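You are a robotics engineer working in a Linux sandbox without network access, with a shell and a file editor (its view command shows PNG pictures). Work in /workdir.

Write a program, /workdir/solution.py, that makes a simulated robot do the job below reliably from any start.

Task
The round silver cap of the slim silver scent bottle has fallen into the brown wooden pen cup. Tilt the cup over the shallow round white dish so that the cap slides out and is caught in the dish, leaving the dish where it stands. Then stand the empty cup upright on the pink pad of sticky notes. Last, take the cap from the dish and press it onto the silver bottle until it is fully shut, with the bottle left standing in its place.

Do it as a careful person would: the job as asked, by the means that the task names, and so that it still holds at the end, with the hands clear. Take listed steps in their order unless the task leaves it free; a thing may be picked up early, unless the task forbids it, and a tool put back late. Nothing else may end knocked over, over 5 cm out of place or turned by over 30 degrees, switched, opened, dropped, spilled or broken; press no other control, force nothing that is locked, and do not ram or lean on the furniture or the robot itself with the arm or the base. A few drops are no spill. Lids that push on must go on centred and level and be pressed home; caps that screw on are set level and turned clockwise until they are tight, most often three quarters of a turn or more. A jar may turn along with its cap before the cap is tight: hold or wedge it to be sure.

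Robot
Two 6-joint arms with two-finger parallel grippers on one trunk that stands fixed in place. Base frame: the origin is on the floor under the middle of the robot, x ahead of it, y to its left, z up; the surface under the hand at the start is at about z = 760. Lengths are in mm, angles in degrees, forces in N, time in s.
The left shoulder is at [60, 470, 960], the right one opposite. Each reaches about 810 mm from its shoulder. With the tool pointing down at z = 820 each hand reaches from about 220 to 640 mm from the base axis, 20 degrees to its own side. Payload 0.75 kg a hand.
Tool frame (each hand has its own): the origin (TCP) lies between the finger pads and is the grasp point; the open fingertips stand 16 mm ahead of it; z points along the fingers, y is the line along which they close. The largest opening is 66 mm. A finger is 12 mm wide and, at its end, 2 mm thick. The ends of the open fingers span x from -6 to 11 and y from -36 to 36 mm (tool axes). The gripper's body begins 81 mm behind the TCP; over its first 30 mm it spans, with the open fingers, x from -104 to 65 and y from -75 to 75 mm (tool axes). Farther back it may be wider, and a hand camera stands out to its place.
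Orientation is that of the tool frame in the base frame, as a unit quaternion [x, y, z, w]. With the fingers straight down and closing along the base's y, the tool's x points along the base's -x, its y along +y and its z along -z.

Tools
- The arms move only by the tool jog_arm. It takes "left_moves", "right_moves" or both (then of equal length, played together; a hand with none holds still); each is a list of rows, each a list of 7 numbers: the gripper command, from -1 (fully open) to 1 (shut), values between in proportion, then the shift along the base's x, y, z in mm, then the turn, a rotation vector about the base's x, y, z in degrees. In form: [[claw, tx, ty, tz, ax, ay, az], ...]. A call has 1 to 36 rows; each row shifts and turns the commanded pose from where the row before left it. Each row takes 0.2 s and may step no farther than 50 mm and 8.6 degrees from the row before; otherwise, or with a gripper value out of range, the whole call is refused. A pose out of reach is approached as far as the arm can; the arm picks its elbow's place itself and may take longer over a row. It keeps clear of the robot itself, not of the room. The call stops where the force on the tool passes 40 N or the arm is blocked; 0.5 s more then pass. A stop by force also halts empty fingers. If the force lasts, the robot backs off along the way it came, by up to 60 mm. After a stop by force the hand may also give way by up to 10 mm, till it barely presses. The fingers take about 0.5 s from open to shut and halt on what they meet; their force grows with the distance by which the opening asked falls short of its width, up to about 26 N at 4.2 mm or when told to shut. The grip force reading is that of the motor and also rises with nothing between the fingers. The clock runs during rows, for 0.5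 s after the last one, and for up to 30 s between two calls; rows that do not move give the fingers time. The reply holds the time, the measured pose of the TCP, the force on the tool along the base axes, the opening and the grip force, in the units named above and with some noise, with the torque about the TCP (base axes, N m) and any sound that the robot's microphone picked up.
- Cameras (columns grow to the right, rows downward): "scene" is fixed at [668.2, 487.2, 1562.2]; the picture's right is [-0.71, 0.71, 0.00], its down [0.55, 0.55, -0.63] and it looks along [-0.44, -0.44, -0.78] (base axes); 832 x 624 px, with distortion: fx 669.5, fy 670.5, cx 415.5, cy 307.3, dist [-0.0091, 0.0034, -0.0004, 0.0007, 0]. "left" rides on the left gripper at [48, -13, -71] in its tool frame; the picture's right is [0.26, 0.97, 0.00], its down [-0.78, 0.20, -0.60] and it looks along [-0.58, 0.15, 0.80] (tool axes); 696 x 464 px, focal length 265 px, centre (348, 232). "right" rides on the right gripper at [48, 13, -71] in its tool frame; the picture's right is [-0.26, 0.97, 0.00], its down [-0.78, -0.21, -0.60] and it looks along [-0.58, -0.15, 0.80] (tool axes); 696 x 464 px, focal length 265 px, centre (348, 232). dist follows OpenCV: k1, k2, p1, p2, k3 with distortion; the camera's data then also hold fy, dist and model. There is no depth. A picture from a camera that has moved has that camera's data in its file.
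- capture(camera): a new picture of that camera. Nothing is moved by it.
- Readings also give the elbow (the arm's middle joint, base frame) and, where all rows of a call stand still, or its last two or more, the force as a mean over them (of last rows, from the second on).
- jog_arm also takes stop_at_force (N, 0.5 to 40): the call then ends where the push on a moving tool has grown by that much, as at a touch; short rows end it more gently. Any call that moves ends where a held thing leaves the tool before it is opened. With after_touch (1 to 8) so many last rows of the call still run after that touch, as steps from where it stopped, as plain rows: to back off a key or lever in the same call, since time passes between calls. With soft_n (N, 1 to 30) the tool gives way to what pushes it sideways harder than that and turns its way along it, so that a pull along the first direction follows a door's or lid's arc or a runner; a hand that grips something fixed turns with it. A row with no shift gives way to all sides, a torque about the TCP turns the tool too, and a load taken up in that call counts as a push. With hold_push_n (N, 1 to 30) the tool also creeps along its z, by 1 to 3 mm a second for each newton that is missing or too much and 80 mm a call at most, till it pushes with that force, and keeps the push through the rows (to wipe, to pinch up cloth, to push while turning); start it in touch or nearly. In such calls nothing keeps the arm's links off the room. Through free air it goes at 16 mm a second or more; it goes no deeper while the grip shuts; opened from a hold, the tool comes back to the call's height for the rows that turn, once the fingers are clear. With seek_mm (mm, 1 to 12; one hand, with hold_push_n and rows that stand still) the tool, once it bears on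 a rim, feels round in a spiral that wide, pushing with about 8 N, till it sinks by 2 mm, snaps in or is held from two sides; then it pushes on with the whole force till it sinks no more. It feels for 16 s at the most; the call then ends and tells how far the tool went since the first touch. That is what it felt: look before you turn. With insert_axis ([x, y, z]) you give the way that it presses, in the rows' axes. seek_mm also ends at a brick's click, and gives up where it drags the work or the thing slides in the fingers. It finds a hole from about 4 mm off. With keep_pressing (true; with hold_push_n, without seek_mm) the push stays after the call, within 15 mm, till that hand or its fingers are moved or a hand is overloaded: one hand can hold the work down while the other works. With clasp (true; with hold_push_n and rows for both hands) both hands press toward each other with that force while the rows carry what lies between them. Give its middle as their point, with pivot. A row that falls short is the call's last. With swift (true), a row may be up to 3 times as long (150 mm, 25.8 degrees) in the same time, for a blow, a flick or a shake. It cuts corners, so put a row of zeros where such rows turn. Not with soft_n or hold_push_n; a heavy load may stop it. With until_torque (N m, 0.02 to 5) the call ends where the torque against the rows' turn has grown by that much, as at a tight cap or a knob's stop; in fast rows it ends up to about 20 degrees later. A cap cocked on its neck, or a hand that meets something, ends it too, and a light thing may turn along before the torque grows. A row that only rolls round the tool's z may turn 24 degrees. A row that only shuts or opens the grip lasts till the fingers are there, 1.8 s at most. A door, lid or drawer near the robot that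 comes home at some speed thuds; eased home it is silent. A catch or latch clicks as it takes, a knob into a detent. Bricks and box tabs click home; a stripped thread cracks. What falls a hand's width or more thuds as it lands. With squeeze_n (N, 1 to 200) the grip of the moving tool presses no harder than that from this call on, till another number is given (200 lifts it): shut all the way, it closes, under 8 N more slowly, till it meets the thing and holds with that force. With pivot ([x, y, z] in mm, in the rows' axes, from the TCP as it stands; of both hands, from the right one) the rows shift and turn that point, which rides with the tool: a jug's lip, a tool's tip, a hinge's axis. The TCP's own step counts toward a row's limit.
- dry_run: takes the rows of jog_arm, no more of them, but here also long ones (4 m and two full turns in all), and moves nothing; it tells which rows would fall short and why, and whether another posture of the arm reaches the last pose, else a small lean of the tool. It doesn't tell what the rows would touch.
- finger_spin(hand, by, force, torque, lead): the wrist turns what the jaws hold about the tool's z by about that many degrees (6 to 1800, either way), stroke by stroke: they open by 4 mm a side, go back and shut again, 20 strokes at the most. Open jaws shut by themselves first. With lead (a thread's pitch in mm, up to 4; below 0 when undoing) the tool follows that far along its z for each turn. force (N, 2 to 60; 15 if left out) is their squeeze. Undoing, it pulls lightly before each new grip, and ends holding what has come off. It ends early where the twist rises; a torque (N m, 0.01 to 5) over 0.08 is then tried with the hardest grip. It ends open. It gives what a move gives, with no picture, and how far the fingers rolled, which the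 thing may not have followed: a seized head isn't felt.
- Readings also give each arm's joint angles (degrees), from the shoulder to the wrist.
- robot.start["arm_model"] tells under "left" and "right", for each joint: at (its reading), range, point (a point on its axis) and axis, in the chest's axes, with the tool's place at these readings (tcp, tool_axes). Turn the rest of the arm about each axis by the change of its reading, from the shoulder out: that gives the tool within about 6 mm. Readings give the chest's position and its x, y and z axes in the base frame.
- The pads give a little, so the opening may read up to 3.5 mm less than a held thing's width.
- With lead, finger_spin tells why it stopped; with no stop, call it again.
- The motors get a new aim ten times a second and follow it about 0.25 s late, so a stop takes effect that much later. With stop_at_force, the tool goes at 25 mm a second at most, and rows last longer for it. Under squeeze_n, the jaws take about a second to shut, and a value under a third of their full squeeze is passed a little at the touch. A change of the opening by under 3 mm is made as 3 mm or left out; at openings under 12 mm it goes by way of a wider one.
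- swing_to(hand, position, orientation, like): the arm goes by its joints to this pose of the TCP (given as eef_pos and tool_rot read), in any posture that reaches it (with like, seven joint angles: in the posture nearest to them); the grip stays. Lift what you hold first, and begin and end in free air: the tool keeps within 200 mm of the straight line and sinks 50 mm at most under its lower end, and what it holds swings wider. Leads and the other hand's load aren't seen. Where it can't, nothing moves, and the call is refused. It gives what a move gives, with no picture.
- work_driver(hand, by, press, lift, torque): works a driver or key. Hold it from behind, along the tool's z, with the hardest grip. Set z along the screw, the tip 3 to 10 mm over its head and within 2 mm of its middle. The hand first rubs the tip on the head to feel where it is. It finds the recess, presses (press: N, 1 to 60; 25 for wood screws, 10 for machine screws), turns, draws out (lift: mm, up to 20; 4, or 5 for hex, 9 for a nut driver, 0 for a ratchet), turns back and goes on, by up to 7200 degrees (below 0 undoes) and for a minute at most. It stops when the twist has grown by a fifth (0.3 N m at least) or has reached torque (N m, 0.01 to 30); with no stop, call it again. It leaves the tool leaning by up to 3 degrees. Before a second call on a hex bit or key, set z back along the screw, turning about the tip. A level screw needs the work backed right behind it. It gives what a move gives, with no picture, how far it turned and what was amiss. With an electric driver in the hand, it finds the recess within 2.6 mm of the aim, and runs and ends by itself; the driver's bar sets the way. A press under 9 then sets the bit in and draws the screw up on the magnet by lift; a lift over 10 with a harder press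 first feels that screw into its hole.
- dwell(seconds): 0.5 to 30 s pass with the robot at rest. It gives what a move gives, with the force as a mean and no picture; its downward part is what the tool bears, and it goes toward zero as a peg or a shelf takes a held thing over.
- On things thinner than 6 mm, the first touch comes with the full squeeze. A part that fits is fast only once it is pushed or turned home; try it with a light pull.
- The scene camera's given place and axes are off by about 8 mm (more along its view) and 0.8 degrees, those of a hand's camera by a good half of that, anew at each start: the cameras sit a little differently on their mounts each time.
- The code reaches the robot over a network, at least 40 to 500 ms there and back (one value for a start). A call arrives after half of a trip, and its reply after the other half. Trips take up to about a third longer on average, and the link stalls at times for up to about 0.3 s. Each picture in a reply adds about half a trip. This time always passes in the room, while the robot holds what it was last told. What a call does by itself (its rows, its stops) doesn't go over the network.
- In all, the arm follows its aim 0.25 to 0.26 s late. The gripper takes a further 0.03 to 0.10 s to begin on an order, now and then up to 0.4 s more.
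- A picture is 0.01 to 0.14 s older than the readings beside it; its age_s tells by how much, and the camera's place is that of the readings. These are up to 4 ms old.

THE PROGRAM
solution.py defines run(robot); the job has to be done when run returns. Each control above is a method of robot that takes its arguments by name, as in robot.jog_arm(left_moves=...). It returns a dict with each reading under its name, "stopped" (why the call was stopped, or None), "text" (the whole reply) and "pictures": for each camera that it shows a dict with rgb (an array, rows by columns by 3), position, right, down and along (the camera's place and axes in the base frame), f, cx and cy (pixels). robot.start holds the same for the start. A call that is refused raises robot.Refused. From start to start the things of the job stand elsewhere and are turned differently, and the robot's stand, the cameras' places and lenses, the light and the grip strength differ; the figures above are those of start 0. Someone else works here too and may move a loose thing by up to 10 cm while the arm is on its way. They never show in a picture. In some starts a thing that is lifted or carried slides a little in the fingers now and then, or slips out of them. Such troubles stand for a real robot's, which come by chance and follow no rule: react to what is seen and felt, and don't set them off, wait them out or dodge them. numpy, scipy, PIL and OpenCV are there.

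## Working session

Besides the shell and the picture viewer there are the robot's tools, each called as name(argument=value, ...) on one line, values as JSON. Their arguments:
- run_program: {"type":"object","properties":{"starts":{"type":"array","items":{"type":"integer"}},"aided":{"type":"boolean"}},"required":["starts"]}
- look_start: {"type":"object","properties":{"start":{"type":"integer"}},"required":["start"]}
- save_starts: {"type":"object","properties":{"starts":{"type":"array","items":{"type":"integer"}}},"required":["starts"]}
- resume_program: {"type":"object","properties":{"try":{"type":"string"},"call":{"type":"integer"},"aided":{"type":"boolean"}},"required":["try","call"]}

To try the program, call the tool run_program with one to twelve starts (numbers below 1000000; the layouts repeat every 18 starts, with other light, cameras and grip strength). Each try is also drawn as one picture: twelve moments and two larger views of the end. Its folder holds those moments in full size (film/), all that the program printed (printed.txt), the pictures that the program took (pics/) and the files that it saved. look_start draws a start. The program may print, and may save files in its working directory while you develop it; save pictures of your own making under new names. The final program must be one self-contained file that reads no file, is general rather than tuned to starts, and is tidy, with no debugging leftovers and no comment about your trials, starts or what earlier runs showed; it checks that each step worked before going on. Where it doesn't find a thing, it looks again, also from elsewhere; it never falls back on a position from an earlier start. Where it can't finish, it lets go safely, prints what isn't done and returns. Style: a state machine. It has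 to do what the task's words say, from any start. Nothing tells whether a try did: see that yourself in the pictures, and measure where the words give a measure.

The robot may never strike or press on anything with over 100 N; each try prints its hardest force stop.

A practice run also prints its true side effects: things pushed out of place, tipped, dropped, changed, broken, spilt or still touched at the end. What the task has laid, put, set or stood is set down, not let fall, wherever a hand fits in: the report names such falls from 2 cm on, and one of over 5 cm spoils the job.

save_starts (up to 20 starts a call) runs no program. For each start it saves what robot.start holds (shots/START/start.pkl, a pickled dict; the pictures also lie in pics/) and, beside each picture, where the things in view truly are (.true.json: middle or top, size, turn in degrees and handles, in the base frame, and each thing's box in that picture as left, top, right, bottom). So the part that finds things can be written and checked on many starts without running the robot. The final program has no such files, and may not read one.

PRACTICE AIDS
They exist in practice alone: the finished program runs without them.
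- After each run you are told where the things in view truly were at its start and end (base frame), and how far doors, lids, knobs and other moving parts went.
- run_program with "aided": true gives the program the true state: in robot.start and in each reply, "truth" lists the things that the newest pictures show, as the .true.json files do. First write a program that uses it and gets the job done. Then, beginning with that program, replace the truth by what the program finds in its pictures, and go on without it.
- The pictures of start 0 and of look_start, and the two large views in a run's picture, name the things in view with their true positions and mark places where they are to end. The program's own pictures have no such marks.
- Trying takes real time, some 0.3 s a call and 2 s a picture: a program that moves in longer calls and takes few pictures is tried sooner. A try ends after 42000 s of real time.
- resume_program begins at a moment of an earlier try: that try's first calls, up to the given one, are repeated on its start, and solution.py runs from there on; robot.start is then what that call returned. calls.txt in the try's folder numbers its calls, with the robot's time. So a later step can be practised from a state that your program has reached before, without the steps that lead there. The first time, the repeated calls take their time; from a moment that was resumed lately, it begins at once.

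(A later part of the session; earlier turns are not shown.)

View /workdir/tmp/m.png

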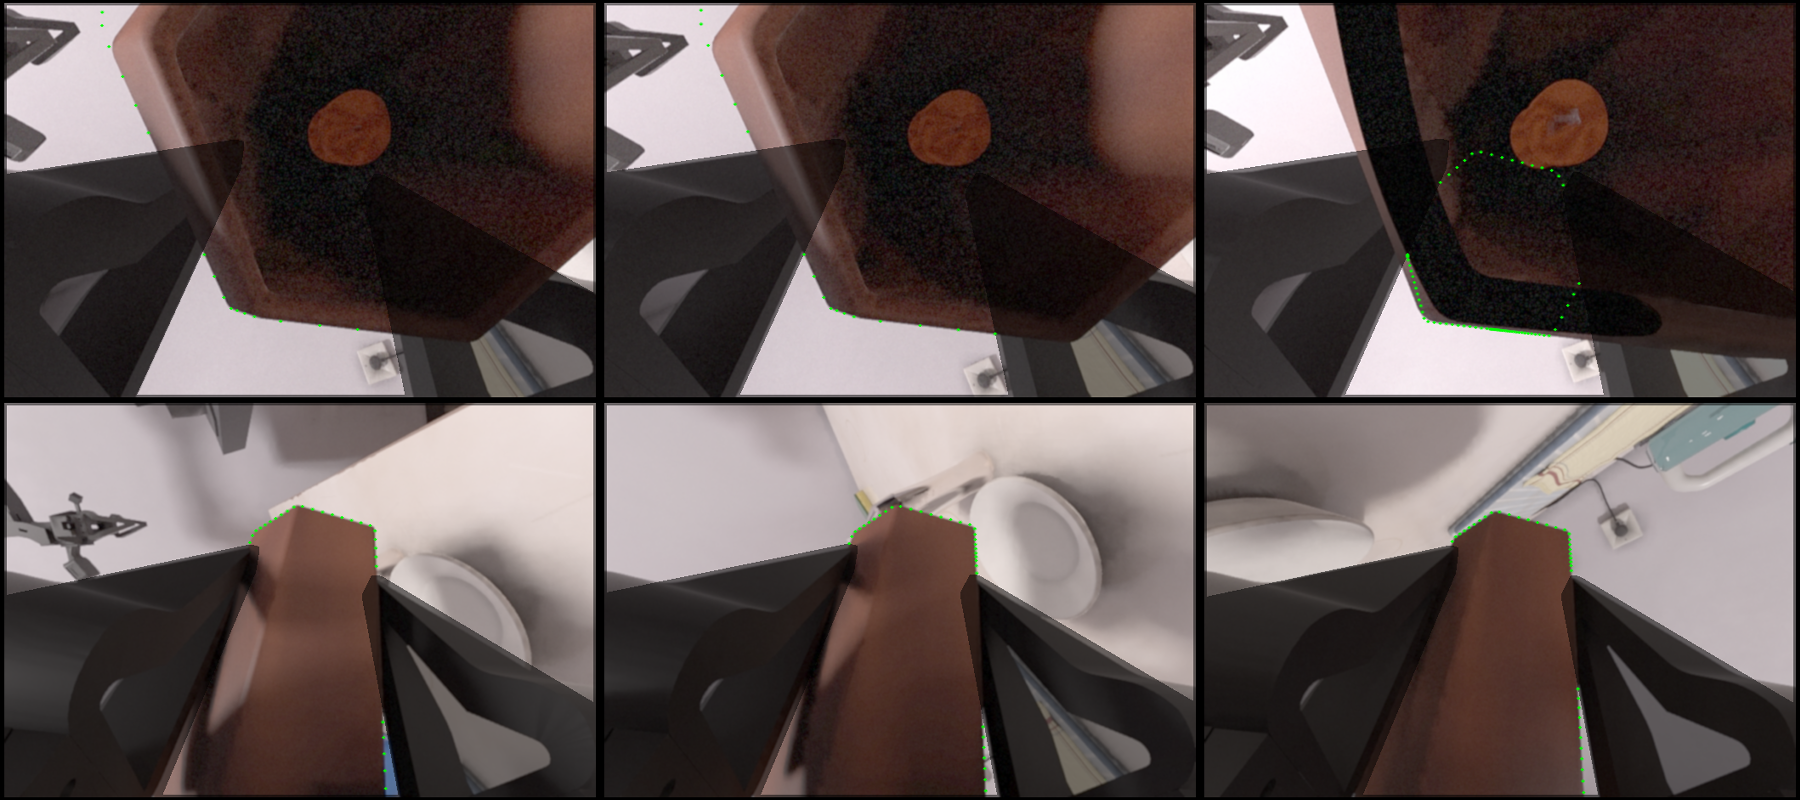

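```bash
cd /workdir; wc -l src/*.py; cat src/a_base.py src/b_shapes.py
```

```text
  105 src/a_base.py
  156 src/b_shapes.py
  203 src/c_vision.py
  286 src/d_arm.py
   98 src/e_room.py
  309 src/f_plans.py
  195 src/g_find.py
   89 src/h_table.py
   59 src/i_gauge.py
  546 src/j_job.py
 2046 total
"""Pour the scent bottle's cap from the pen cup into the dish, stand the cup on the
sticky notes, and press the cap onto the bottle.

Lengths are in mm and angles in degrees. A pose is a 4 x 4 matrix in the base frame.
A thing's own frame has its origin in the middle of its foot and z along its axis.
"""
import collections
import contextlib
import functools
import itertools
import math
import re

import cv2
import numpy as np
from scipy.spatial.transform import Rotation

TABLE = 760.0
UP = np.array([0.0, 0.0, 1.0])


# ---------------------------------------------------------------- rigid motions

def turn(vector):
    return cv2.Rodrigues(np.radians(np.asarray(vector, float)))[0]


def turn_vector(rotation):
    return Rotation.from_matrix(rotation).as_rotvec(degrees=True)


def about_x(angle):
    c, s = math.cos(math.radians(angle)), math.sin(math.radians(angle))
    return np.array([[1, 0, 0], [0, c, -s], [0, s, c]])


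def about_y(angle):
    c, s = math.cos(math.radians(angle)), math.sin(math.radians(angle))
    return np.array([[c, 0, s], [0, 1, 0], [-s, 0, c]])


def about_z(angle):
    c, s = math.cos(math.radians(angle)), math.sin(math.radians(angle))
    return np.array([[c, -s, 0], [s, c, 0], [0, 0, 1]])


def aim(heading, pitch, roll=0.0):
    """Axes whose z has this heading and points down by pitch."""
    return about_z(heading) @ about_y(90 + pitch) @ about_z(roll)


def pose(place=(0, 0, 0), axes=None):
    result = np.eye(4)
    result[:3, 3] = place
    if axes is not None:
        result[:3, :3] = axes
    return result


def inverse(frame):
    return pose(-frame[:3, 3] @ frame[:3, :3], frame[:3, :3].T)


def carry(frame, points):
    return np.asarray(points, float) @ frame[:3, :3].T + frame[:3, 3]


def shifted(frame, shift):
    return pose(frame[:3, 3] + shift, frame[:3, :3])


def turned(frame, rotation, pivot):
    return pose(pivot + rotation @ (frame[:3, 3] - pivot), rotation @ frame[:3, :3])


def difference(start, end):
    """The shift and the rotation vector that lead from one pose to another."""
    return end[:3, 3] - start[:3, 3], turn_vector(end[:3, :3] @ start[:3, :3].T)


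def size(vector):
    return float(np.linalg.norm(vector))


def unit(vector):
    return vector / max(size(vector), 1e-9)


def wrap(angle, period=360.0):
    return (angle + period / 2) % period - period / 2


def heading_of(vector):
    return math.degrees(math.atan2(vector[1], vector[0]))


def angle_between(a, b):
    return math.degrees(math.acos(np.clip(unit(a) @ unit(b), -1, 1)))


def align(a, b):
    """The smallest rotation that takes direction a to direction b."""
    return turn(unit(np.cross(a, b)) * angle_between(a, b))


# ---------------------------------------------------------------- shapes
# outline(eye) gives the edges seen from eye, in the thing's frame: points and tangents.

def line_points(start, end, count):
    along = (np.arange(count) + 0.5) / count
    return start + (end - start) * along[:, None], np.tile(unit(end - start), (count, 1))


def ring_points(radius, height, count, phase=0.0):
    a = phase + (np.arange(count) + 0.5) * 2 * np.pi / count
    return (np.c_[radius * np.cos(a), radius * np.sin(a), np.full(count, height)],
            np.c_[-np.sin(a), np.cos(a), np.zeros(count)])


def joined(parts):
    return tuple(np.vstack([np.zeros((0, 3)), *(part[k] for part in parts)]) for k in (0, 1))


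class Shape:
    """profile lists (radius, height) from the foot up; spacing is that of outline points."""

    def __init__(self, profile, spacing):
        self.profile = np.array(profile, float)
        self.spacing = spacing
        self.height = self.profile[-1, 1]
        self.radius = self.profile[:, 0].max()
        self.middle = UP * self.height / 2
        self.hull = np.vstack([ring_points(r, z, 12)[0] for r, z in self.profile])

    def count(self, length):
        return max(1, round(length / self.spacing))

    def wall(self, heights):
        """The radius to keep out of."""
        return np.interp(heights, self.profile[:, 1], self.profile[:, 0])

    def distance(self, points):
        """Roughly how far points lie outside the solid."""
        heights = points[..., 2]
        side = np.hypot(points[..., 0], points[..., 1]) - self.wall(heights)
        ends = np.maximum(-heights, heights - self.height)
        return np.where((side > 0) & (ends > 0), np.hypot(side, ends), np.maximum(side, ends))


class Prism(Shape):
    """A convex solid whose sides face along x and at equal steps from there."""

    def __init__(self, profile, spacing, sides, rim):
        super().__init__(profile, spacing)
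        self.sides, self.rim = sides, rim
        self.corners = np.array([ring_points(r, z, sides)[0] for r, z in self.profile])
        self.hull = self.corners.reshape(-1, 3)

    def outline(self, eye):
        here, after = self.corners, np.roll(self.corners, -1, axis=1)
        normals = np.cross(after[:-1] - here[:-1], here[1:] - here[:-1])
        facing = np.vstack([[eye[2] < 0] * self.sides, ((eye - here[:-1]) * normals).sum(2) > 0,
                            [eye[2] > self.height] * self.sides])
        edges = [(here[k, j], after[k, j]) for k, j in np.argwhere(facing[:-1] != facing[1:])]
        upright = facing[1:-1] != np.roll(facing[1:-1], 1, axis=1)
        edges += [(here[k, j], here[k + 1, j]) for k, j in np.argwhere(upright)]
        if eye[2] - self.height > 0.15 * size(eye):
            rim = ring_points(self.rim, self.height, self.sides)[0]
            edges += [(rim[j - 1], rim[j]) for j in range(self.sides) if facing[-2, j - 1]]
        return joined([line_points(a, b, self.count(size(b - a))) for a, b in edges])


class Lathe(Shape):
    """A round solid; creases are the places in the profile that show as rings."""

    def __init__(self, profile, spacing, creases, sparse_below=0.0):
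        super().__init__(profile, spacing)
        self.creases, self.sparse_below = creases, sparse_below

    def wall(self, heights):
        return self.radius

    def outline(self, eye):
        reach, facing = max(math.hypot(eye[0], eye[1]), 1e-6), math.atan2(eye[1], eye[0])
        parts = []
        for (r0, z0), (r1, z1) in zip(self.profile[:-1], self.profile[1:]):
            cosine = (r0 + (r1 - r0) / (z1 - z0) * (eye[2] - z0)) / reach
            if abs(cosine) < 1:
                thinning = 3 if z1 <= self.sparse_below else 1
                count = self.count(math.hypot(r1 - r0, z1 - z0) / thinning)
                for a in (facing - math.acos(cosine), facing + math.acos(cosine)):
                    out = np.array([math.cos(a), math.sin(a), 0])
                    parts.append(line_points(out * r0 + UP * z0, out * r1 + UP * z1, count))
        for radius, height in self.profile[self.creases]:
            thinning = 3 if height < self.sparse_below else 1
            parts.append(ring_points(radius, height, self.count(2 * np.pi * radius / thinning), facing))
        points, tangents = joined(parts)
        rays = eye - points
        rays /= np.linalg.norm(rays, axis=1)[:, None]
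        steps = points[:, None] + rays[:, None] * np.geomspace(0.6, self.height, 20)[None, :, None]
        wall = np.interp(steps[..., 2], self.profile[:, 1], self.profile[:, 0], left=0, right=0)
        seen = ~(np.hypot(steps[..., 0], steps[..., 1]) < wall - 0.1).any(1)
        return points[seen], tangents[seen]


class Bowl(Shape):
    """An open dish: its rim and, where the rim does not hide it, the edge of its floor."""

    def __init__(self, profile, spacing, floor):
        super().__init__(profile, spacing)
        self.floor = floor

    def surface(self, radii):
        return np.interp(radii, [self.floor[0] + 2, self.radius - 1], [8, self.height + 1])

    def distance(self, points):
        radii = np.hypot(points[..., 0], points[..., 1])
        above = points[..., 2] - self.surface(radii)
        side = radii - self.radius - 1
        return np.where(side > 0, np.hypot(side, np.maximum(above, 0)), above * np.interp(radii, [25, 35], [1, 0.8]))

    def outline(self, eye):
        points, tangents = ring_points(*self.floor, self.count(np.pi * self.floor[0]))
        crossing = points + (eye - points) * (self.height - self.floor[1]) / (eye[2] - self.floor[1])
        seen = (np.hypot(crossing[:, 0], crossing[:, 1]) < self.radius - 4) & (eye[2] > self.height)
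        return joined([ring_points(self.radius, self.height, self.count(2 * np.pi * self.radius)),
                       (points[seen], tangents[seen])])


class Fingers:
    """The edges of both fingers near their tips, in the tool's frame."""
    middle = np.array([3.0, 0.0, 16.0])

    def __init__(self, opening):
        half = opening / 2 - 0.1
        tip_front, tip_back = np.array([7.7, half, 16]), np.array([-2.0, half, 16])
        back, outer_tip = np.array([-16.6, half + 4, -25]), np.array([7.7, half + 2.3, 16])
        outer = np.array([14.1, half + 15.3, -15])
        edges = [(tip_front, tip_back, 0.1, 0.9, 8), (tip_back, back, 0.03, 1, 20), (outer_tip, outer, 0.04, 1, 20)]
        points, tangents = joined([line_points(a + (b - a) * s, a + (b - a) * e, n) for a, b, s, e, n in edges])
        wedge = np.array([tip_front, tip_back, outer_tip, tip_back + (back - tip_back) * 2.2,
                          outer_tip + (outer - outer_tip) * 2.2, [20, half + 3, -52]])
        mirror = np.array([1, -1, 1])
        self.edges = joined([(points, tangents), (points * mirror, tangents * mirror)])
        self.wedges = (wedge, wedge * mirror)

    def outline(self, eye):
        return self.edges


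CUP = Prism([(27.8, 0), (38.4, 92.6), (29.3, 105)], 3.5, sides=6, rim=28.2)
PAD = Prism([(53.7, 0), (53.7, 10)], 4.0, sides=4, rim=53.7)
DISH = Bowl([(31, 0), (54, 23)], 4.0, floor=(30, 4))
BOTTLE = Lathe([(14.6, 0), (12.6, 8), (12.7, 23), (13.4, 39), (15.6, 60), (17.6, 75.4), (15.75, 92.7), (6.7, 102.8),
                (6.3, 115.5), (4.0, 115.6), (4.0, 121.5)], 1.5, creases=[0, 5, 6, 7, 8, 10], sparse_below=76)
CAP = Lathe([(9.3, 0), (12.9, 5.9), (9.5, 13.7), (13.2, 21.9), (12.95, 31.3), (3.6, 39.2)], 1.5, creases=range(6))
NECK, SEAT = 116.8, 106.5
CAPPED = Lathe([*BOTTLE.profile[:8], (6.6, SEAT - 0.1), *(CAP.profile + [0, SEAT])], 1.5,
               creases=[0, 5, 6, 7, 9, 10, 11, 12, 13, 14], sparse_below=76)
```

```bash
cd /workdir; cat src/c_vision.py src/d_arm.py
```

```text
# ---------------------------------------------------------------- fitting shapes to pictures

class View:
    """A picture, the pose of its camera, and the pixels that nothing known hides."""

    def __init__(self, picture, camera=None):
        if camera is None:
            axes = np.c_[picture["right"], picture["down"], picture["along"]]
            camera = pose(picture["position"], Rotation.from_matrix(axes).as_matrix())
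        self.camera = camera
        self.focal = np.array([picture["f"], picture.get("fy", picture["f"])])
        self.centre = np.array([picture["cx"], picture["cy"]]) - 0.5
        self.distortion = picture.get("dist")
        self.fixed = self.distortion is not None
        self.image = cv2.GaussianBlur(np.asarray(picture["rgb"], np.float32), (0, 0), 0.8)
        self.free = np.zeros(self.image.shape[:2], np.uint8)
        self.free[3:-3, 3:-3] = 1
        dx, dy = (cv2.Sobel(self.image, cv2.CV_32F, *order) / 8 for order in ((1, 0), (0, 1)))
        self.tensor = np.dstack([(dx * dx - dy * dy).sum(2), 2 * (dx * dy).sum(2), (dx * dx + dy * dy).sum(2)])
        self.grain = 3 * float(np.percentile(self.tensor[..., 2], 35)) + 2.0
        self.fields = {}

    def white(self):
        """The colour of the table, which fills most of the strip in front of the robot."""
        strip = block((280, 520), (-250, 450), (TABLE, TABLE))
        pixels = self.pixels(strip[self.depths(strip) > 40])
        columns, rows = pixels[self.shows(pixels)].round().astype(int).T
        return np.median(self.image[rows, columns] if len(rows) > 20 else self.image.reshape(-1, 3), 0) + 2

    def glitter(self):
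        """Near 1 where the picture has fine detail, as on polished metal, and near 0 where it is smooth."""
        detail = np.log(self.image + 12)
        detail -= cv2.GaussianBlur(detail, (0, 0), 2.5)
        energy = sum(cv2.Sobel(detail, cv2.CV_32F, *order) ** 2 for order in ((1, 0), (0, 1))).sum(2)
        return cv2.GaussianBlur(energy / (energy + 20 * np.percentile(energy[self.free > 0], 25)), (0, 0), 1.0)

    @property
    def eye(self):
        return self.camera[:3, 3]

    def depths(self, points):
        return (points - self.eye) @ self.camera[:3, 2]

    def pixels(self, points):
        local = (np.asarray(points, float) - self.eye) @ self.camera[:3, :3]
        flat = local[..., :2] / np.maximum(local[..., 2:], 2.0)
        if self.distortion is not None:
            k1, k2, p1, p2, k3 = self.distortion
            x, y = np.clip(flat[..., 0], -2, 2), np.clip(flat[..., 1], -2, 2)
            r2 = x * x + y * y
            gain = 1 + r2 * (k1 + r2 * (k2 + r2 * k3))
            flat = np.stack([x * gain + 2 * p1 * x * y + p2 * (r2 + 2 * x * x),
                             y * gain + p1 * (r2 + 2 * y * y) + 2 * p2 * x * y], -1)
        return self.centre + self.focal * flat

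    def ray(self, pixel):
        return unit(self.camera[:3, :3] @ np.r_[(pixel - self.centre) / self.focal, 1])

    def at_height(self, pixel, height):
        ray = self.ray(pixel)
        return self.eye + ray * (height - self.eye[2]) / min(ray[2], -1e-3)

    def region(self, points):
        """The pixels within the convex hull of the points."""
        mask = np.zeros_like(self.free)
        corners = np.clip(self.pixels(points), -8000, 8000).round().astype(np.int32)
        return cv2.fillConvexPoly(mask, cv2.convexHull(corners), 1)

    def hide(self, points, margin=3):
        self.free[cv2.dilate(self.region(points), np.ones((2 * margin + 1,) * 2, np.uint8)) > 0] = 0
        self.fields = {}

    def shows(self, pixels):
        rows, columns = self.free.shape
        column, row = pixels[:, 0].round().clip(0, columns - 1), pixels[:, 1].round().clip(0, rows - 1)
        return self.free[row.astype(int), column.astype(int)] > 0

    def field(self, blur):
        """Edge directions as doubled angles, near unit length on clear edges of any contrast."""
        if blur not in self.fields:
            energy = cv2.GaussianBlur(self.tensor[..., 2], (0, 0), 2.0)
            field = self.tensor[..., :2] / (0.5 * (self.tensor[..., 2] + energy) + self.grain)[..., None]
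            field *= self.free[..., None]
            self.fields[blur] = cv2.GaussianBlur(field, (0, 0), blur) if blur else field
        return self.fields[blur]

    def outline(self, shape, frame):
        """The shape's edge points, their pixels, and their normals in the picture."""
        points, tangents = shape.outline(carry(inverse(frame), self.eye))
        points, tangents = carry(frame, points), tangents @ frame[:3, :3].T
        ahead = self.depths(points) > 15
        points, tangents = points[ahead], tangents[ahead]
        pixels = self.pixels(points)
        along = self.pixels(points + 0.2 * tangents) - pixels
        along /= np.linalg.norm(along, axis=1)[:, None] + 1e-9
        return points, pixels, np.c_[along[:, 1], -along[:, 0]]

    def nearest_edges(self, pixels, normals, reach):
        """How far along each normal the most likely edge lies, and a weight for it."""
        offsets = np.arange(-reach - 1, reach + 1.01, 0.5)
        lines = pixels[:, None] + normals[:, None] * offsets[None, :, None]
        sideways = np.c_[-normals[:, 1], normals[:, 0]][:, None]
        profile = sum(cv2.remap(self.image, (lines + k * sideways).astype(np.float32), None, cv2.INTER_CUBIC,
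                                borderMode=cv2.BORDER_REPLICATE) for k in (-1.3, 0, 1.3)) / 3
        slope = np.linalg.norm(profile[:, 2:] - profile[:, :-2], axis=2)
        before, here, after = slope[:, :-2], slope[:, 1:-1], slope[:, 2:]
        offsets = offsets[2:-2]
        merit = np.sqrt(here) * ((here > before) & (here >= after)) * np.exp(-1.1 * (offsets / reach) ** 2)
        best = np.arange(len(pixels)), merit.argmax(1)
        a, b, c = before[best], here[best], after[best]
        found = merit[best] > 0
        distance = offsets[best[1]] + found * 0.25 * (a - c) / np.minimum(a - 2 * b + c, -1e-6)
        return distance, found * b * b / (b * b + 4 * self.grain)

    def agreement(self, shape, frame):
        """How well the picture's edges follow the outline (about 0 to 1), and the share in sight."""
        _, pixels, normals = self.outline(shape, frame)
        seen = self.shows(pixels)
        if seen.sum() < 12:
            return 0.0, 0.0
        sampled = cv2.remap(self.field(0), pixels[seen][None].astype(np.float32), None, cv2.INTER_LINEAR)[0]
        return float((sampled * doubled(normals[seen])).sum(1).mean()), float(seen.mean())


def doubled(normals):
    return np.c_[normals[:, 0] ** 2 - normals[:, 1] ** 2, 2 * normals[:, 0] * normals[:, 1]]


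def sweep(view, shape, seeds, reach, keep, blur=1.5):
    """Slides each seed's outline over the picture by up to reach pixels; gives the best poses."""
    field = np.pad(view.field(blur), ((2 * reach,) * 2, (2 * reach,) * 2, (0, 0)))
    width = 2 * reach + 1
    peaks = []
    for seed in seeds:
        _, pixels, normals = view.outline(shape, seed)
        corners = pixels.round().astype(int) + reach
        inside = ((corners >= 0) & (corners + width <= field.shape[1::-1])).all(1)
        if inside.sum() < 12:
            continue
        stride = 1 + inside.sum() // 130
        corners, weights = corners[inside][::stride], doubled(normals[inside][::stride]).astype(np.float32)
        total = np.zeros((width, width), np.float32)
        for (x, y), weight in zip(corners, weights):
            total += cv2.transform(field[y:y + width, x:x + width], weight[None])
        total *= stride / len(pixels)
        middle = carry(seed, shape.middle)
        for _ in range(2):
            _, score, _, spot = cv2.minMaxLoc(total)
            ray = view.ray(view.pixels(middle) + np.array(spot) - reach)
            peaks.append((score, shifted(seed, view.eye + ray * size(middle - view.eye) - middle)))
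            cv2.circle(total, spot, 6, -1.0, -1)
    return [frame for _, frame in sorted(peaks, key=lambda peak: -peak[0])[:keep]]


class Prior:
    """Where a shape is expected, with the spreads of its place and of its lean. The place is that of
    the pivot, a point in the shape's frame, or else that of its middle."""

    def __init__(self, frame, place, tilt, pivot=None):
        self.frame, self.pivot = frame, pivot
        self.weights = np.diag(1 / np.r_[np.broadcast_to(place, 3), np.broadcast_to(tilt, 3)])

    def centre(self, shape, frame):
        return carry(frame, shape.middle if self.pivot is None else self.pivot)

    def misfit(self, shape, frame):
        """The weighted departure of a pose; a turn about the shape's own axis does not count."""
        lean = turn_vector(align(self.frame[:3, 2], frame[:3, 2]))
        return self.weights @ np.r_[self.centre(shape, frame) - self.centre(shape, self.frame), lean]


def refine(views, shape, frame, prior, reaches=(5, 4, 3, 2, 2, 1.5)):
    """Moves a pose until the shape's outline lies on the edges of all views."""
    for reach in reaches:
        middle = prior.centre(shape, frame)
        rows, gaps, weights = [np.zeros((0, 6))], [[]], [[]]
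        for view in views:
            points, pixels, normals = view.outline(shape, frame)
            seen = view.shows(pixels)
            if seen.sum() < 8:
                continue
            points, pixels, normals = points[seen], pixels[seen], normals[seen]
            gap, weight = view.nearest_edges(pixels, normals, reach)
            slope = np.stack([((view.pixels(points + step) - pixels) * normals).sum(1) * 10
                              for step in np.eye(3) / 10], 1)
            rows.append(np.c_[slope, np.radians(np.cross(points - middle, slope))])
            gaps.append(gap)
            weights.append(weight)
        rows, gaps, weights = np.vstack(rows), np.concatenate(gaps), np.concatenate(weights)
        spin = np.r_[0, 0, 0, frame[:3, 2]]
        springs = prior.weights @ (np.eye(6) - np.outer(spin, spin))
        pull = springs.T @ prior.misfit(shape, frame)
        stiffness = springs.T @ springs + np.outer(spin, spin) * (0.03 if isinstance(shape, Prism) else 100)
        step = np.zeros(6)
        for scale in (1.0, 0.5, 0.3, 0.25):
            trust = weights / (1 + ((gaps - rows @ step) / (scale * reach)) ** 2) / (0.5 * reach) ** 2
            step = np.linalg.solve(rows.T @ (rows * trust[:, None]) + stiffness, rows.T @ (trust * gaps) - pull)
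        frame = shifted(turned(frame, turn(step[3:]), middle), step[:3])
    return frame


# ---------------------------------------------------------------- the arms

class Setback(Exception):
    """A step did not go as planned."""


def block(xs, ys, zs, spacing=20.0):
    lines = [np.linspace(a, b, 1 + math.ceil(abs(b - a) / spacing)) for a, b in (xs, ys, zs)]
    return np.array(list(itertools.product(*lines)))


def straight(start, end, pace=15.0):
    """Poses along a straight move, without the first; pace is the mm from one to the next."""
    shift, spin = difference(start, end)
    count = max(1, math.ceil(max(size(shift), 4 * size(spin)) / pace))
    return [pose(start[:3, 3] + shift * k / count, turn(spin * k / count) @ start[:3, :3])
            for k in range(1, count + 1)]


def blend(start, end, pace=2.5):
    """Postures along an even move of all joints, without the first."""
    count = max(1, math.ceil(np.abs((end - start) * [1, 1, 1, 0.4, 0.6, 0.4]).max() / pace))
    return [start + (end - start) * k / count for k in range(1, count + 1)]


class Chain:
    """An arm's geometry. A posture is: waist, shoulder, elbow, forearm roll, wrist, tool roll.
    The elbow stays well bent, because near full stretch its friction reads as a large force."""
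    UPPER, FOREARM, HAND, CROOK = 305.94, 300.0, 200.0, 11.31
    LOW = np.array([-170, -99, 44, -168, -100, -168])
    HIGH = np.array([170, 65, 170, 168, 120, 168])

    def __init__(self, name):
        self.name, self.sign = name, -1 if name == "left" else 1
        self.shoulder = np.array([60.0, -470.0 * self.sign, 960.0])
        self.blocks = [block((-31, 31), (-68, 68), (-105, -72)), block((-104, -50), (-23, 23), (-125, -88), 12),
                       block((42, 65), (4 * self.sign, 26 * self.sign), (-90, -68)),
                       block((-25, 25), (-35, 35), (-225, -125), 25)]
        self.body = np.vstack(self.blocks)

    def links(self, posture):
        """The elbow, the wrist and the tool's pose."""
        waist = about_z(self.sign * posture[0])
        forearm = waist @ about_y(posture[1] + posture[2])
        elbow = self.shoulder + waist @ about_y(posture[1] + self.CROOK)[:, 2] * self.UPPER
        wrist = elbow + forearm[:, 2] * self.FOREARM
        axes = forearm @ about_z(self.sign * posture[3]) @ about_y(posture[4]) @ about_z(self.sign * posture[5])
        return elbow, wrist, pose(wrist + axes[:, 2] * self.HAND, axes)

    def forward(self, posture):
        return self.links(posture)[2]

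    def postures(self, frame, spare=0.0):
        """The postures that reach a pose with at least spare degrees left to every limit."""
        reach = frame[:3, 3] - frame[:3, 2] * self.HAND - self.shoulder
        cosine = (reach @ reach - self.UPPER ** 2 - self.FOREARM ** 2) / (2 * self.UPPER * self.FOREARM)
        if abs(cosine) > 1:
            return []
        bend = math.acos(cosine)
        upper = math.degrees(math.atan2(math.hypot(reach[0], reach[1]), reach[2])
                             - math.atan2(self.FOREARM * math.sin(bend), self.UPPER + self.FOREARM * cosine))
        waist, bend = heading_of(reach), math.degrees(bend)
        hand = (about_z(waist) @ about_y(upper + bend)).T @ frame[:3, :3]
        wrist = math.degrees(math.acos(min(1.0, max(-1.0, hand[2, 2]))))
        roll, spin = heading_of(hand[:, 2]), heading_of((-hand[2, 0], hand[2, 1]))
        found = [np.array([self.sign * waist, upper - self.CROOK, bend + self.CROOK, self.sign * wrap(roll + flip),
                           wrist * side, self.sign * wrap(spin + flip)]) for flip, side in ((0, 1), (180, -1))]
        return [posture for posture in found if self.leeway(posture) >= spare]

    def leeway(self, posture):
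        return min((posture - self.LOW).min(), (self.HIGH - posture).min())

    def posture(self, frame, near, spare=0.0):
        return min(self.postures(frame, spare), key=lambda found: np.abs(found - near).sum(), default=None)

    def trace(self, frames, start, spare=0.0):
        """The postures along a run of poses, or None where the arm cannot follow it smoothly."""
        path = [start]
        for frame in frames:
            posture = self.posture(frame, path[-1], spare)
            if posture is None or np.abs(posture - path[-1]).max() > 50:
                return None
            path.append(posture)
        return path[1:]

    def balls(self, posture):
        """Balls that cover the forearm and the hand, with some room to spare."""
        elbow, wrist, tool = self.links(posture)
        hand = [((0, 0, -10), 50), ((0, 40, -80), 70), ((0, -40, -80), 70), ((-70, 0, -105), 60),
                ((50, 13 * self.sign, -80), 50), ((0, 0, -150), 70)]
        return [(carry(tool, place), radius) for place, radius in hand] + [(p, 70) for p in np.linspace(wrist, elbow, 5)]

    def radial(self, point):
        return heading_of(point - self.shoulder)


class Arm(Chain):
    """Moves an arm. Friction leaves each joint a dead band, so the commands lead the motion."""
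    DEAD_BAND = np.array([0.2, 2.2, 0.6, 0.2, 0.4, 0.2])
    STRAIGHT_WRIST = 8.0

    def __init__(self, rig, name):
        super().__init__(name)
        self.rig, self.claw, self.lead = rig, -1.0, np.zeros(6)
        self.mount, self.load = np.eye(4), None

    def reading(self, name):
        return self.rig.readings[f"{self.name}_{name}"]

    @property
    def tool(self):
        return pose(self.reading("eef_pos"), Rotation.from_quat(self.reading("tool_rot")).as_matrix())

    @property
    def held(self):
        return self.tool @ self.load.frame

    @property
    def opening(self):
        return self.reading("gripper_width")

    @property
    def joints(self):
        coarse = np.delete(np.array(self.reading("joint angles"), float), 2)
        fine = self.posture(self.tool, coarse, -30)
        return coarse if fine is None or np.abs(fine - coarse).max() > 4 else fine

    def parts(self):
        """Sets of points whose hulls cover the arm and what it holds."""
        elbow, wrist, tool = self.links(self.joints)
        cube = block(*[(-40, 40)] * 3, 80)
        limbs = [np.vstack([cube + a, cube + b]) for a, b in ((self.shoulder, elbow), (elbow, wrist))]
        hand = [*self.blocks, *Fingers(self.opening).wedges, *([self.load.points] if self.load else [])]
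        return limbs + [carry(tool, points) for points in hand]

    def send(self, rows, **options):
        rows = [[float(value) for value in (self.claw, *row)] for row in rows]
        return self.rig.call("jog_arm", **{self.name + "_moves": rows}, **options)

    def drive(self, path, **options):
        """Runs through postures that lie close together. Gives the reason if it was stopped."""
        here = self.joints
        frames = [self.forward(here + self.lead)]
        for before, after in zip([here, *path], path):
            self.lead = np.clip(self.lead + 8 * (after - before), -self.DEAD_BAND / 2, self.DEAD_BAND / 2)
            frames += straight(frames[-1], self.forward(after + self.lead), 30)
        rows = [np.concatenate(difference(a, b)) for a, b in zip(frames, frames[1:])]
        for first in range(0, len(rows), 36):
            stopped = self.send(rows[first:first + 36], **options)
            if stopped:
                return stopped
        return None

    def swing(self, posture):
        frame, lead = self.forward(posture), np.sign(posture - self.joints) * self.DEAD_BAND / 2
        stopped = self.rig.call("swing_to", hand=self.name, position=frame[:3, 3].tolist(),
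                                orientation=Rotation.from_matrix(frame[:3, :3]).as_quat().tolist(),
                                like=np.insert(posture, 2, 0).tolist())
        self.lead = lead
        return stopped

    def run(self, path):
        """Follows a path of postures, and swings by the joints where the wrist is nearly straight."""
        bent = [self.is_bent(before, after) for before, after in zip([self.joints, *path], path)]
        first = 0
        while first < len(path):
            end = next((k for k in range(first, len(path)) if bent[k] != bent[first]), len(path))
            if bent[first]:
                stopped = self.drive(path[first:end])
            else:
                end, stopped = self.swing_along(path, first, min(end, first + 10))
            if stopped:
                raise Setback(f"the {self.name} arm was stopped ({stopped})")
            if size(self.tool[:3, 3] - self.forward(path[end - 1])[:3, 3]) > 45:
                raise Setback(f"the {self.name} arm fell short of its aim")
            first = end

    def swing_along(self, path, first, end):
        """Swings to the posture before end, or to one near it if that is refused."""
        for other in (end, end + 2, end + 4, end - 2, end + 7):
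            if first < other <= len(path):
                with contextlib.suppress(Setback):
                    return other, self.swing(path[other - 1])
        return end, self.drive(path[first:end])

    def is_bent(self, before, after):
        return before[4] * after[4] > 0 and min(abs(before[4]), abs(after[4])) > self.STRAIGHT_WRIST

    def line(self, frame, pace=15.0):
        path = self.trace(straight(self.tool, frame, pace), self.joints, -4)
        if path is None:
            raise Setback(f"the {self.name} arm cannot make a straight move")
        return path

    def move(self, frame, pace=15.0, within=None):
        """Goes straight to a pose; with within, it then corrects until it is that near."""
        stopped = self.drive(self.line(frame, pace))
        if stopped:
            raise Setback(f"the {self.name} arm was stopped ({stopped})")
        if within:
            self.settle(frame, within)

    def lower(self, frame):
        """Goes slowly towards a pose, and stops at a touch."""
        self.drive(self.line(frame, 3), stop_at_force=10)

    def settle(self, frame, within):
        for _ in range(8):
            shift, spin = difference(self.tool, frame)
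            if size(shift) < within and size(spin) < 1.2 + within / 2:
                return
            self.nudge(0.85 * shift, 0.85 * spin)

    def nudge(self, shift, spin, reluctance=None, **options):
        """A small step that puts place before turn, and spares the sticky shoulder if it can."""
        here, lead = self.joints, self.lead
        start, weights = self.forward(here), np.array([1, 1, 1, 0.7, 0.7, 0.7])
        slopes = np.array([np.concatenate(difference(start, self.forward(here + step))) * 100 * weights
                           for step in np.eye(6) / 100]).T
        for damping in (reluctance or 0.05, 1e4):
            step = np.linalg.solve(slopes.T @ slopes + np.diag([0.05, damping, 0.05, 0.05, 0.05, 0.05]),
                                   slopes.T @ (np.r_[shift, spin] * weights))
            if abs(step[1]) > 0.3:
                break
        if self.drive([here + step], **options):
            raise Setback(f"the {self.name} arm was stopped in a small step")
        lost = step + self.lead - lead - (self.joints - here)
        self.lead = np.clip(lead + lost, -self.DEAD_BAND / 2, self.DEAD_BAND / 2)

    def creep(self, shift):
        """A small shift of the command as it stands, with no lead."""
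        if self.send([np.r_[shift, 0, 0, 0]]):
            raise Setback(f"the {self.name} arm was stopped in a small step")

    def grip(self, opening, **options):
        self.claw = 1 - opening / 33
        self.send([np.zeros(6)] * 3, **options)

    def look(self):
        view = View(self.rig.picture(self.name))
        tool = self.tool
        view.camera = tool @ self.mount @ inverse(tool) @ view.camera
        for wedge in Fingers(self.opening).wedges:
            view.hide(carry(tool, wedge))
        return view

    def calibrate(self):
        """Finds how the camera sits on its mount from where it shows the fingers."""
        view, tool, fingers = View(self.rig.picture(self.name)), self.tool, Fingers(self.opening)
        seeds = [shifted(tool, depth * unit(tool[:3, 3] - view.eye)) for depth in range(-9, 10, 3)]
        fits = [refine([view], fingers, seed, Prior(tool, 5, 0.5)) for seed in sweep(view, fingers, seeds, 35, 3)]
        best = max(fits, key=lambda fit: view.agreement(fingers, fit)[0])
        self.mount = inverse(best) @ tool
        note("mount", view.agreement(fingers, best)[0], self.mount[:3, 3])


class Rig:
    """The robot and its latest readings."""

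    def __init__(self, robot):
        self.robot, self.readings, self.sounds = robot, robot.start, []
        self.arms = [Arm(self, "left"), Arm(self, "right")]

    def other(self, arm):
        return self.arms[arm is self.arms[0]]

    def ask(self, control, **arguments):
        try:
            reply = getattr(self.robot, control)(**arguments)
        except self.robot.Refused as refusal:
            raise Setback(f"{control} was refused ({refusal})") from refusal
        self.sounds += re.findall(r"heard: *(.*)", reply["text"])
        return reply

    def call(self, control, **arguments):
        """Moves the robot. Gives the reason if it was stopped."""
        self.readings = self.ask(control, **arguments)
        return self.readings["stopped"]

    def heard(self, sound):
        return any(sound in each for each in self.sounds)

    def picture(self, camera):
        return self.ask("capture", camera=camera)["pictures"][camera]
```

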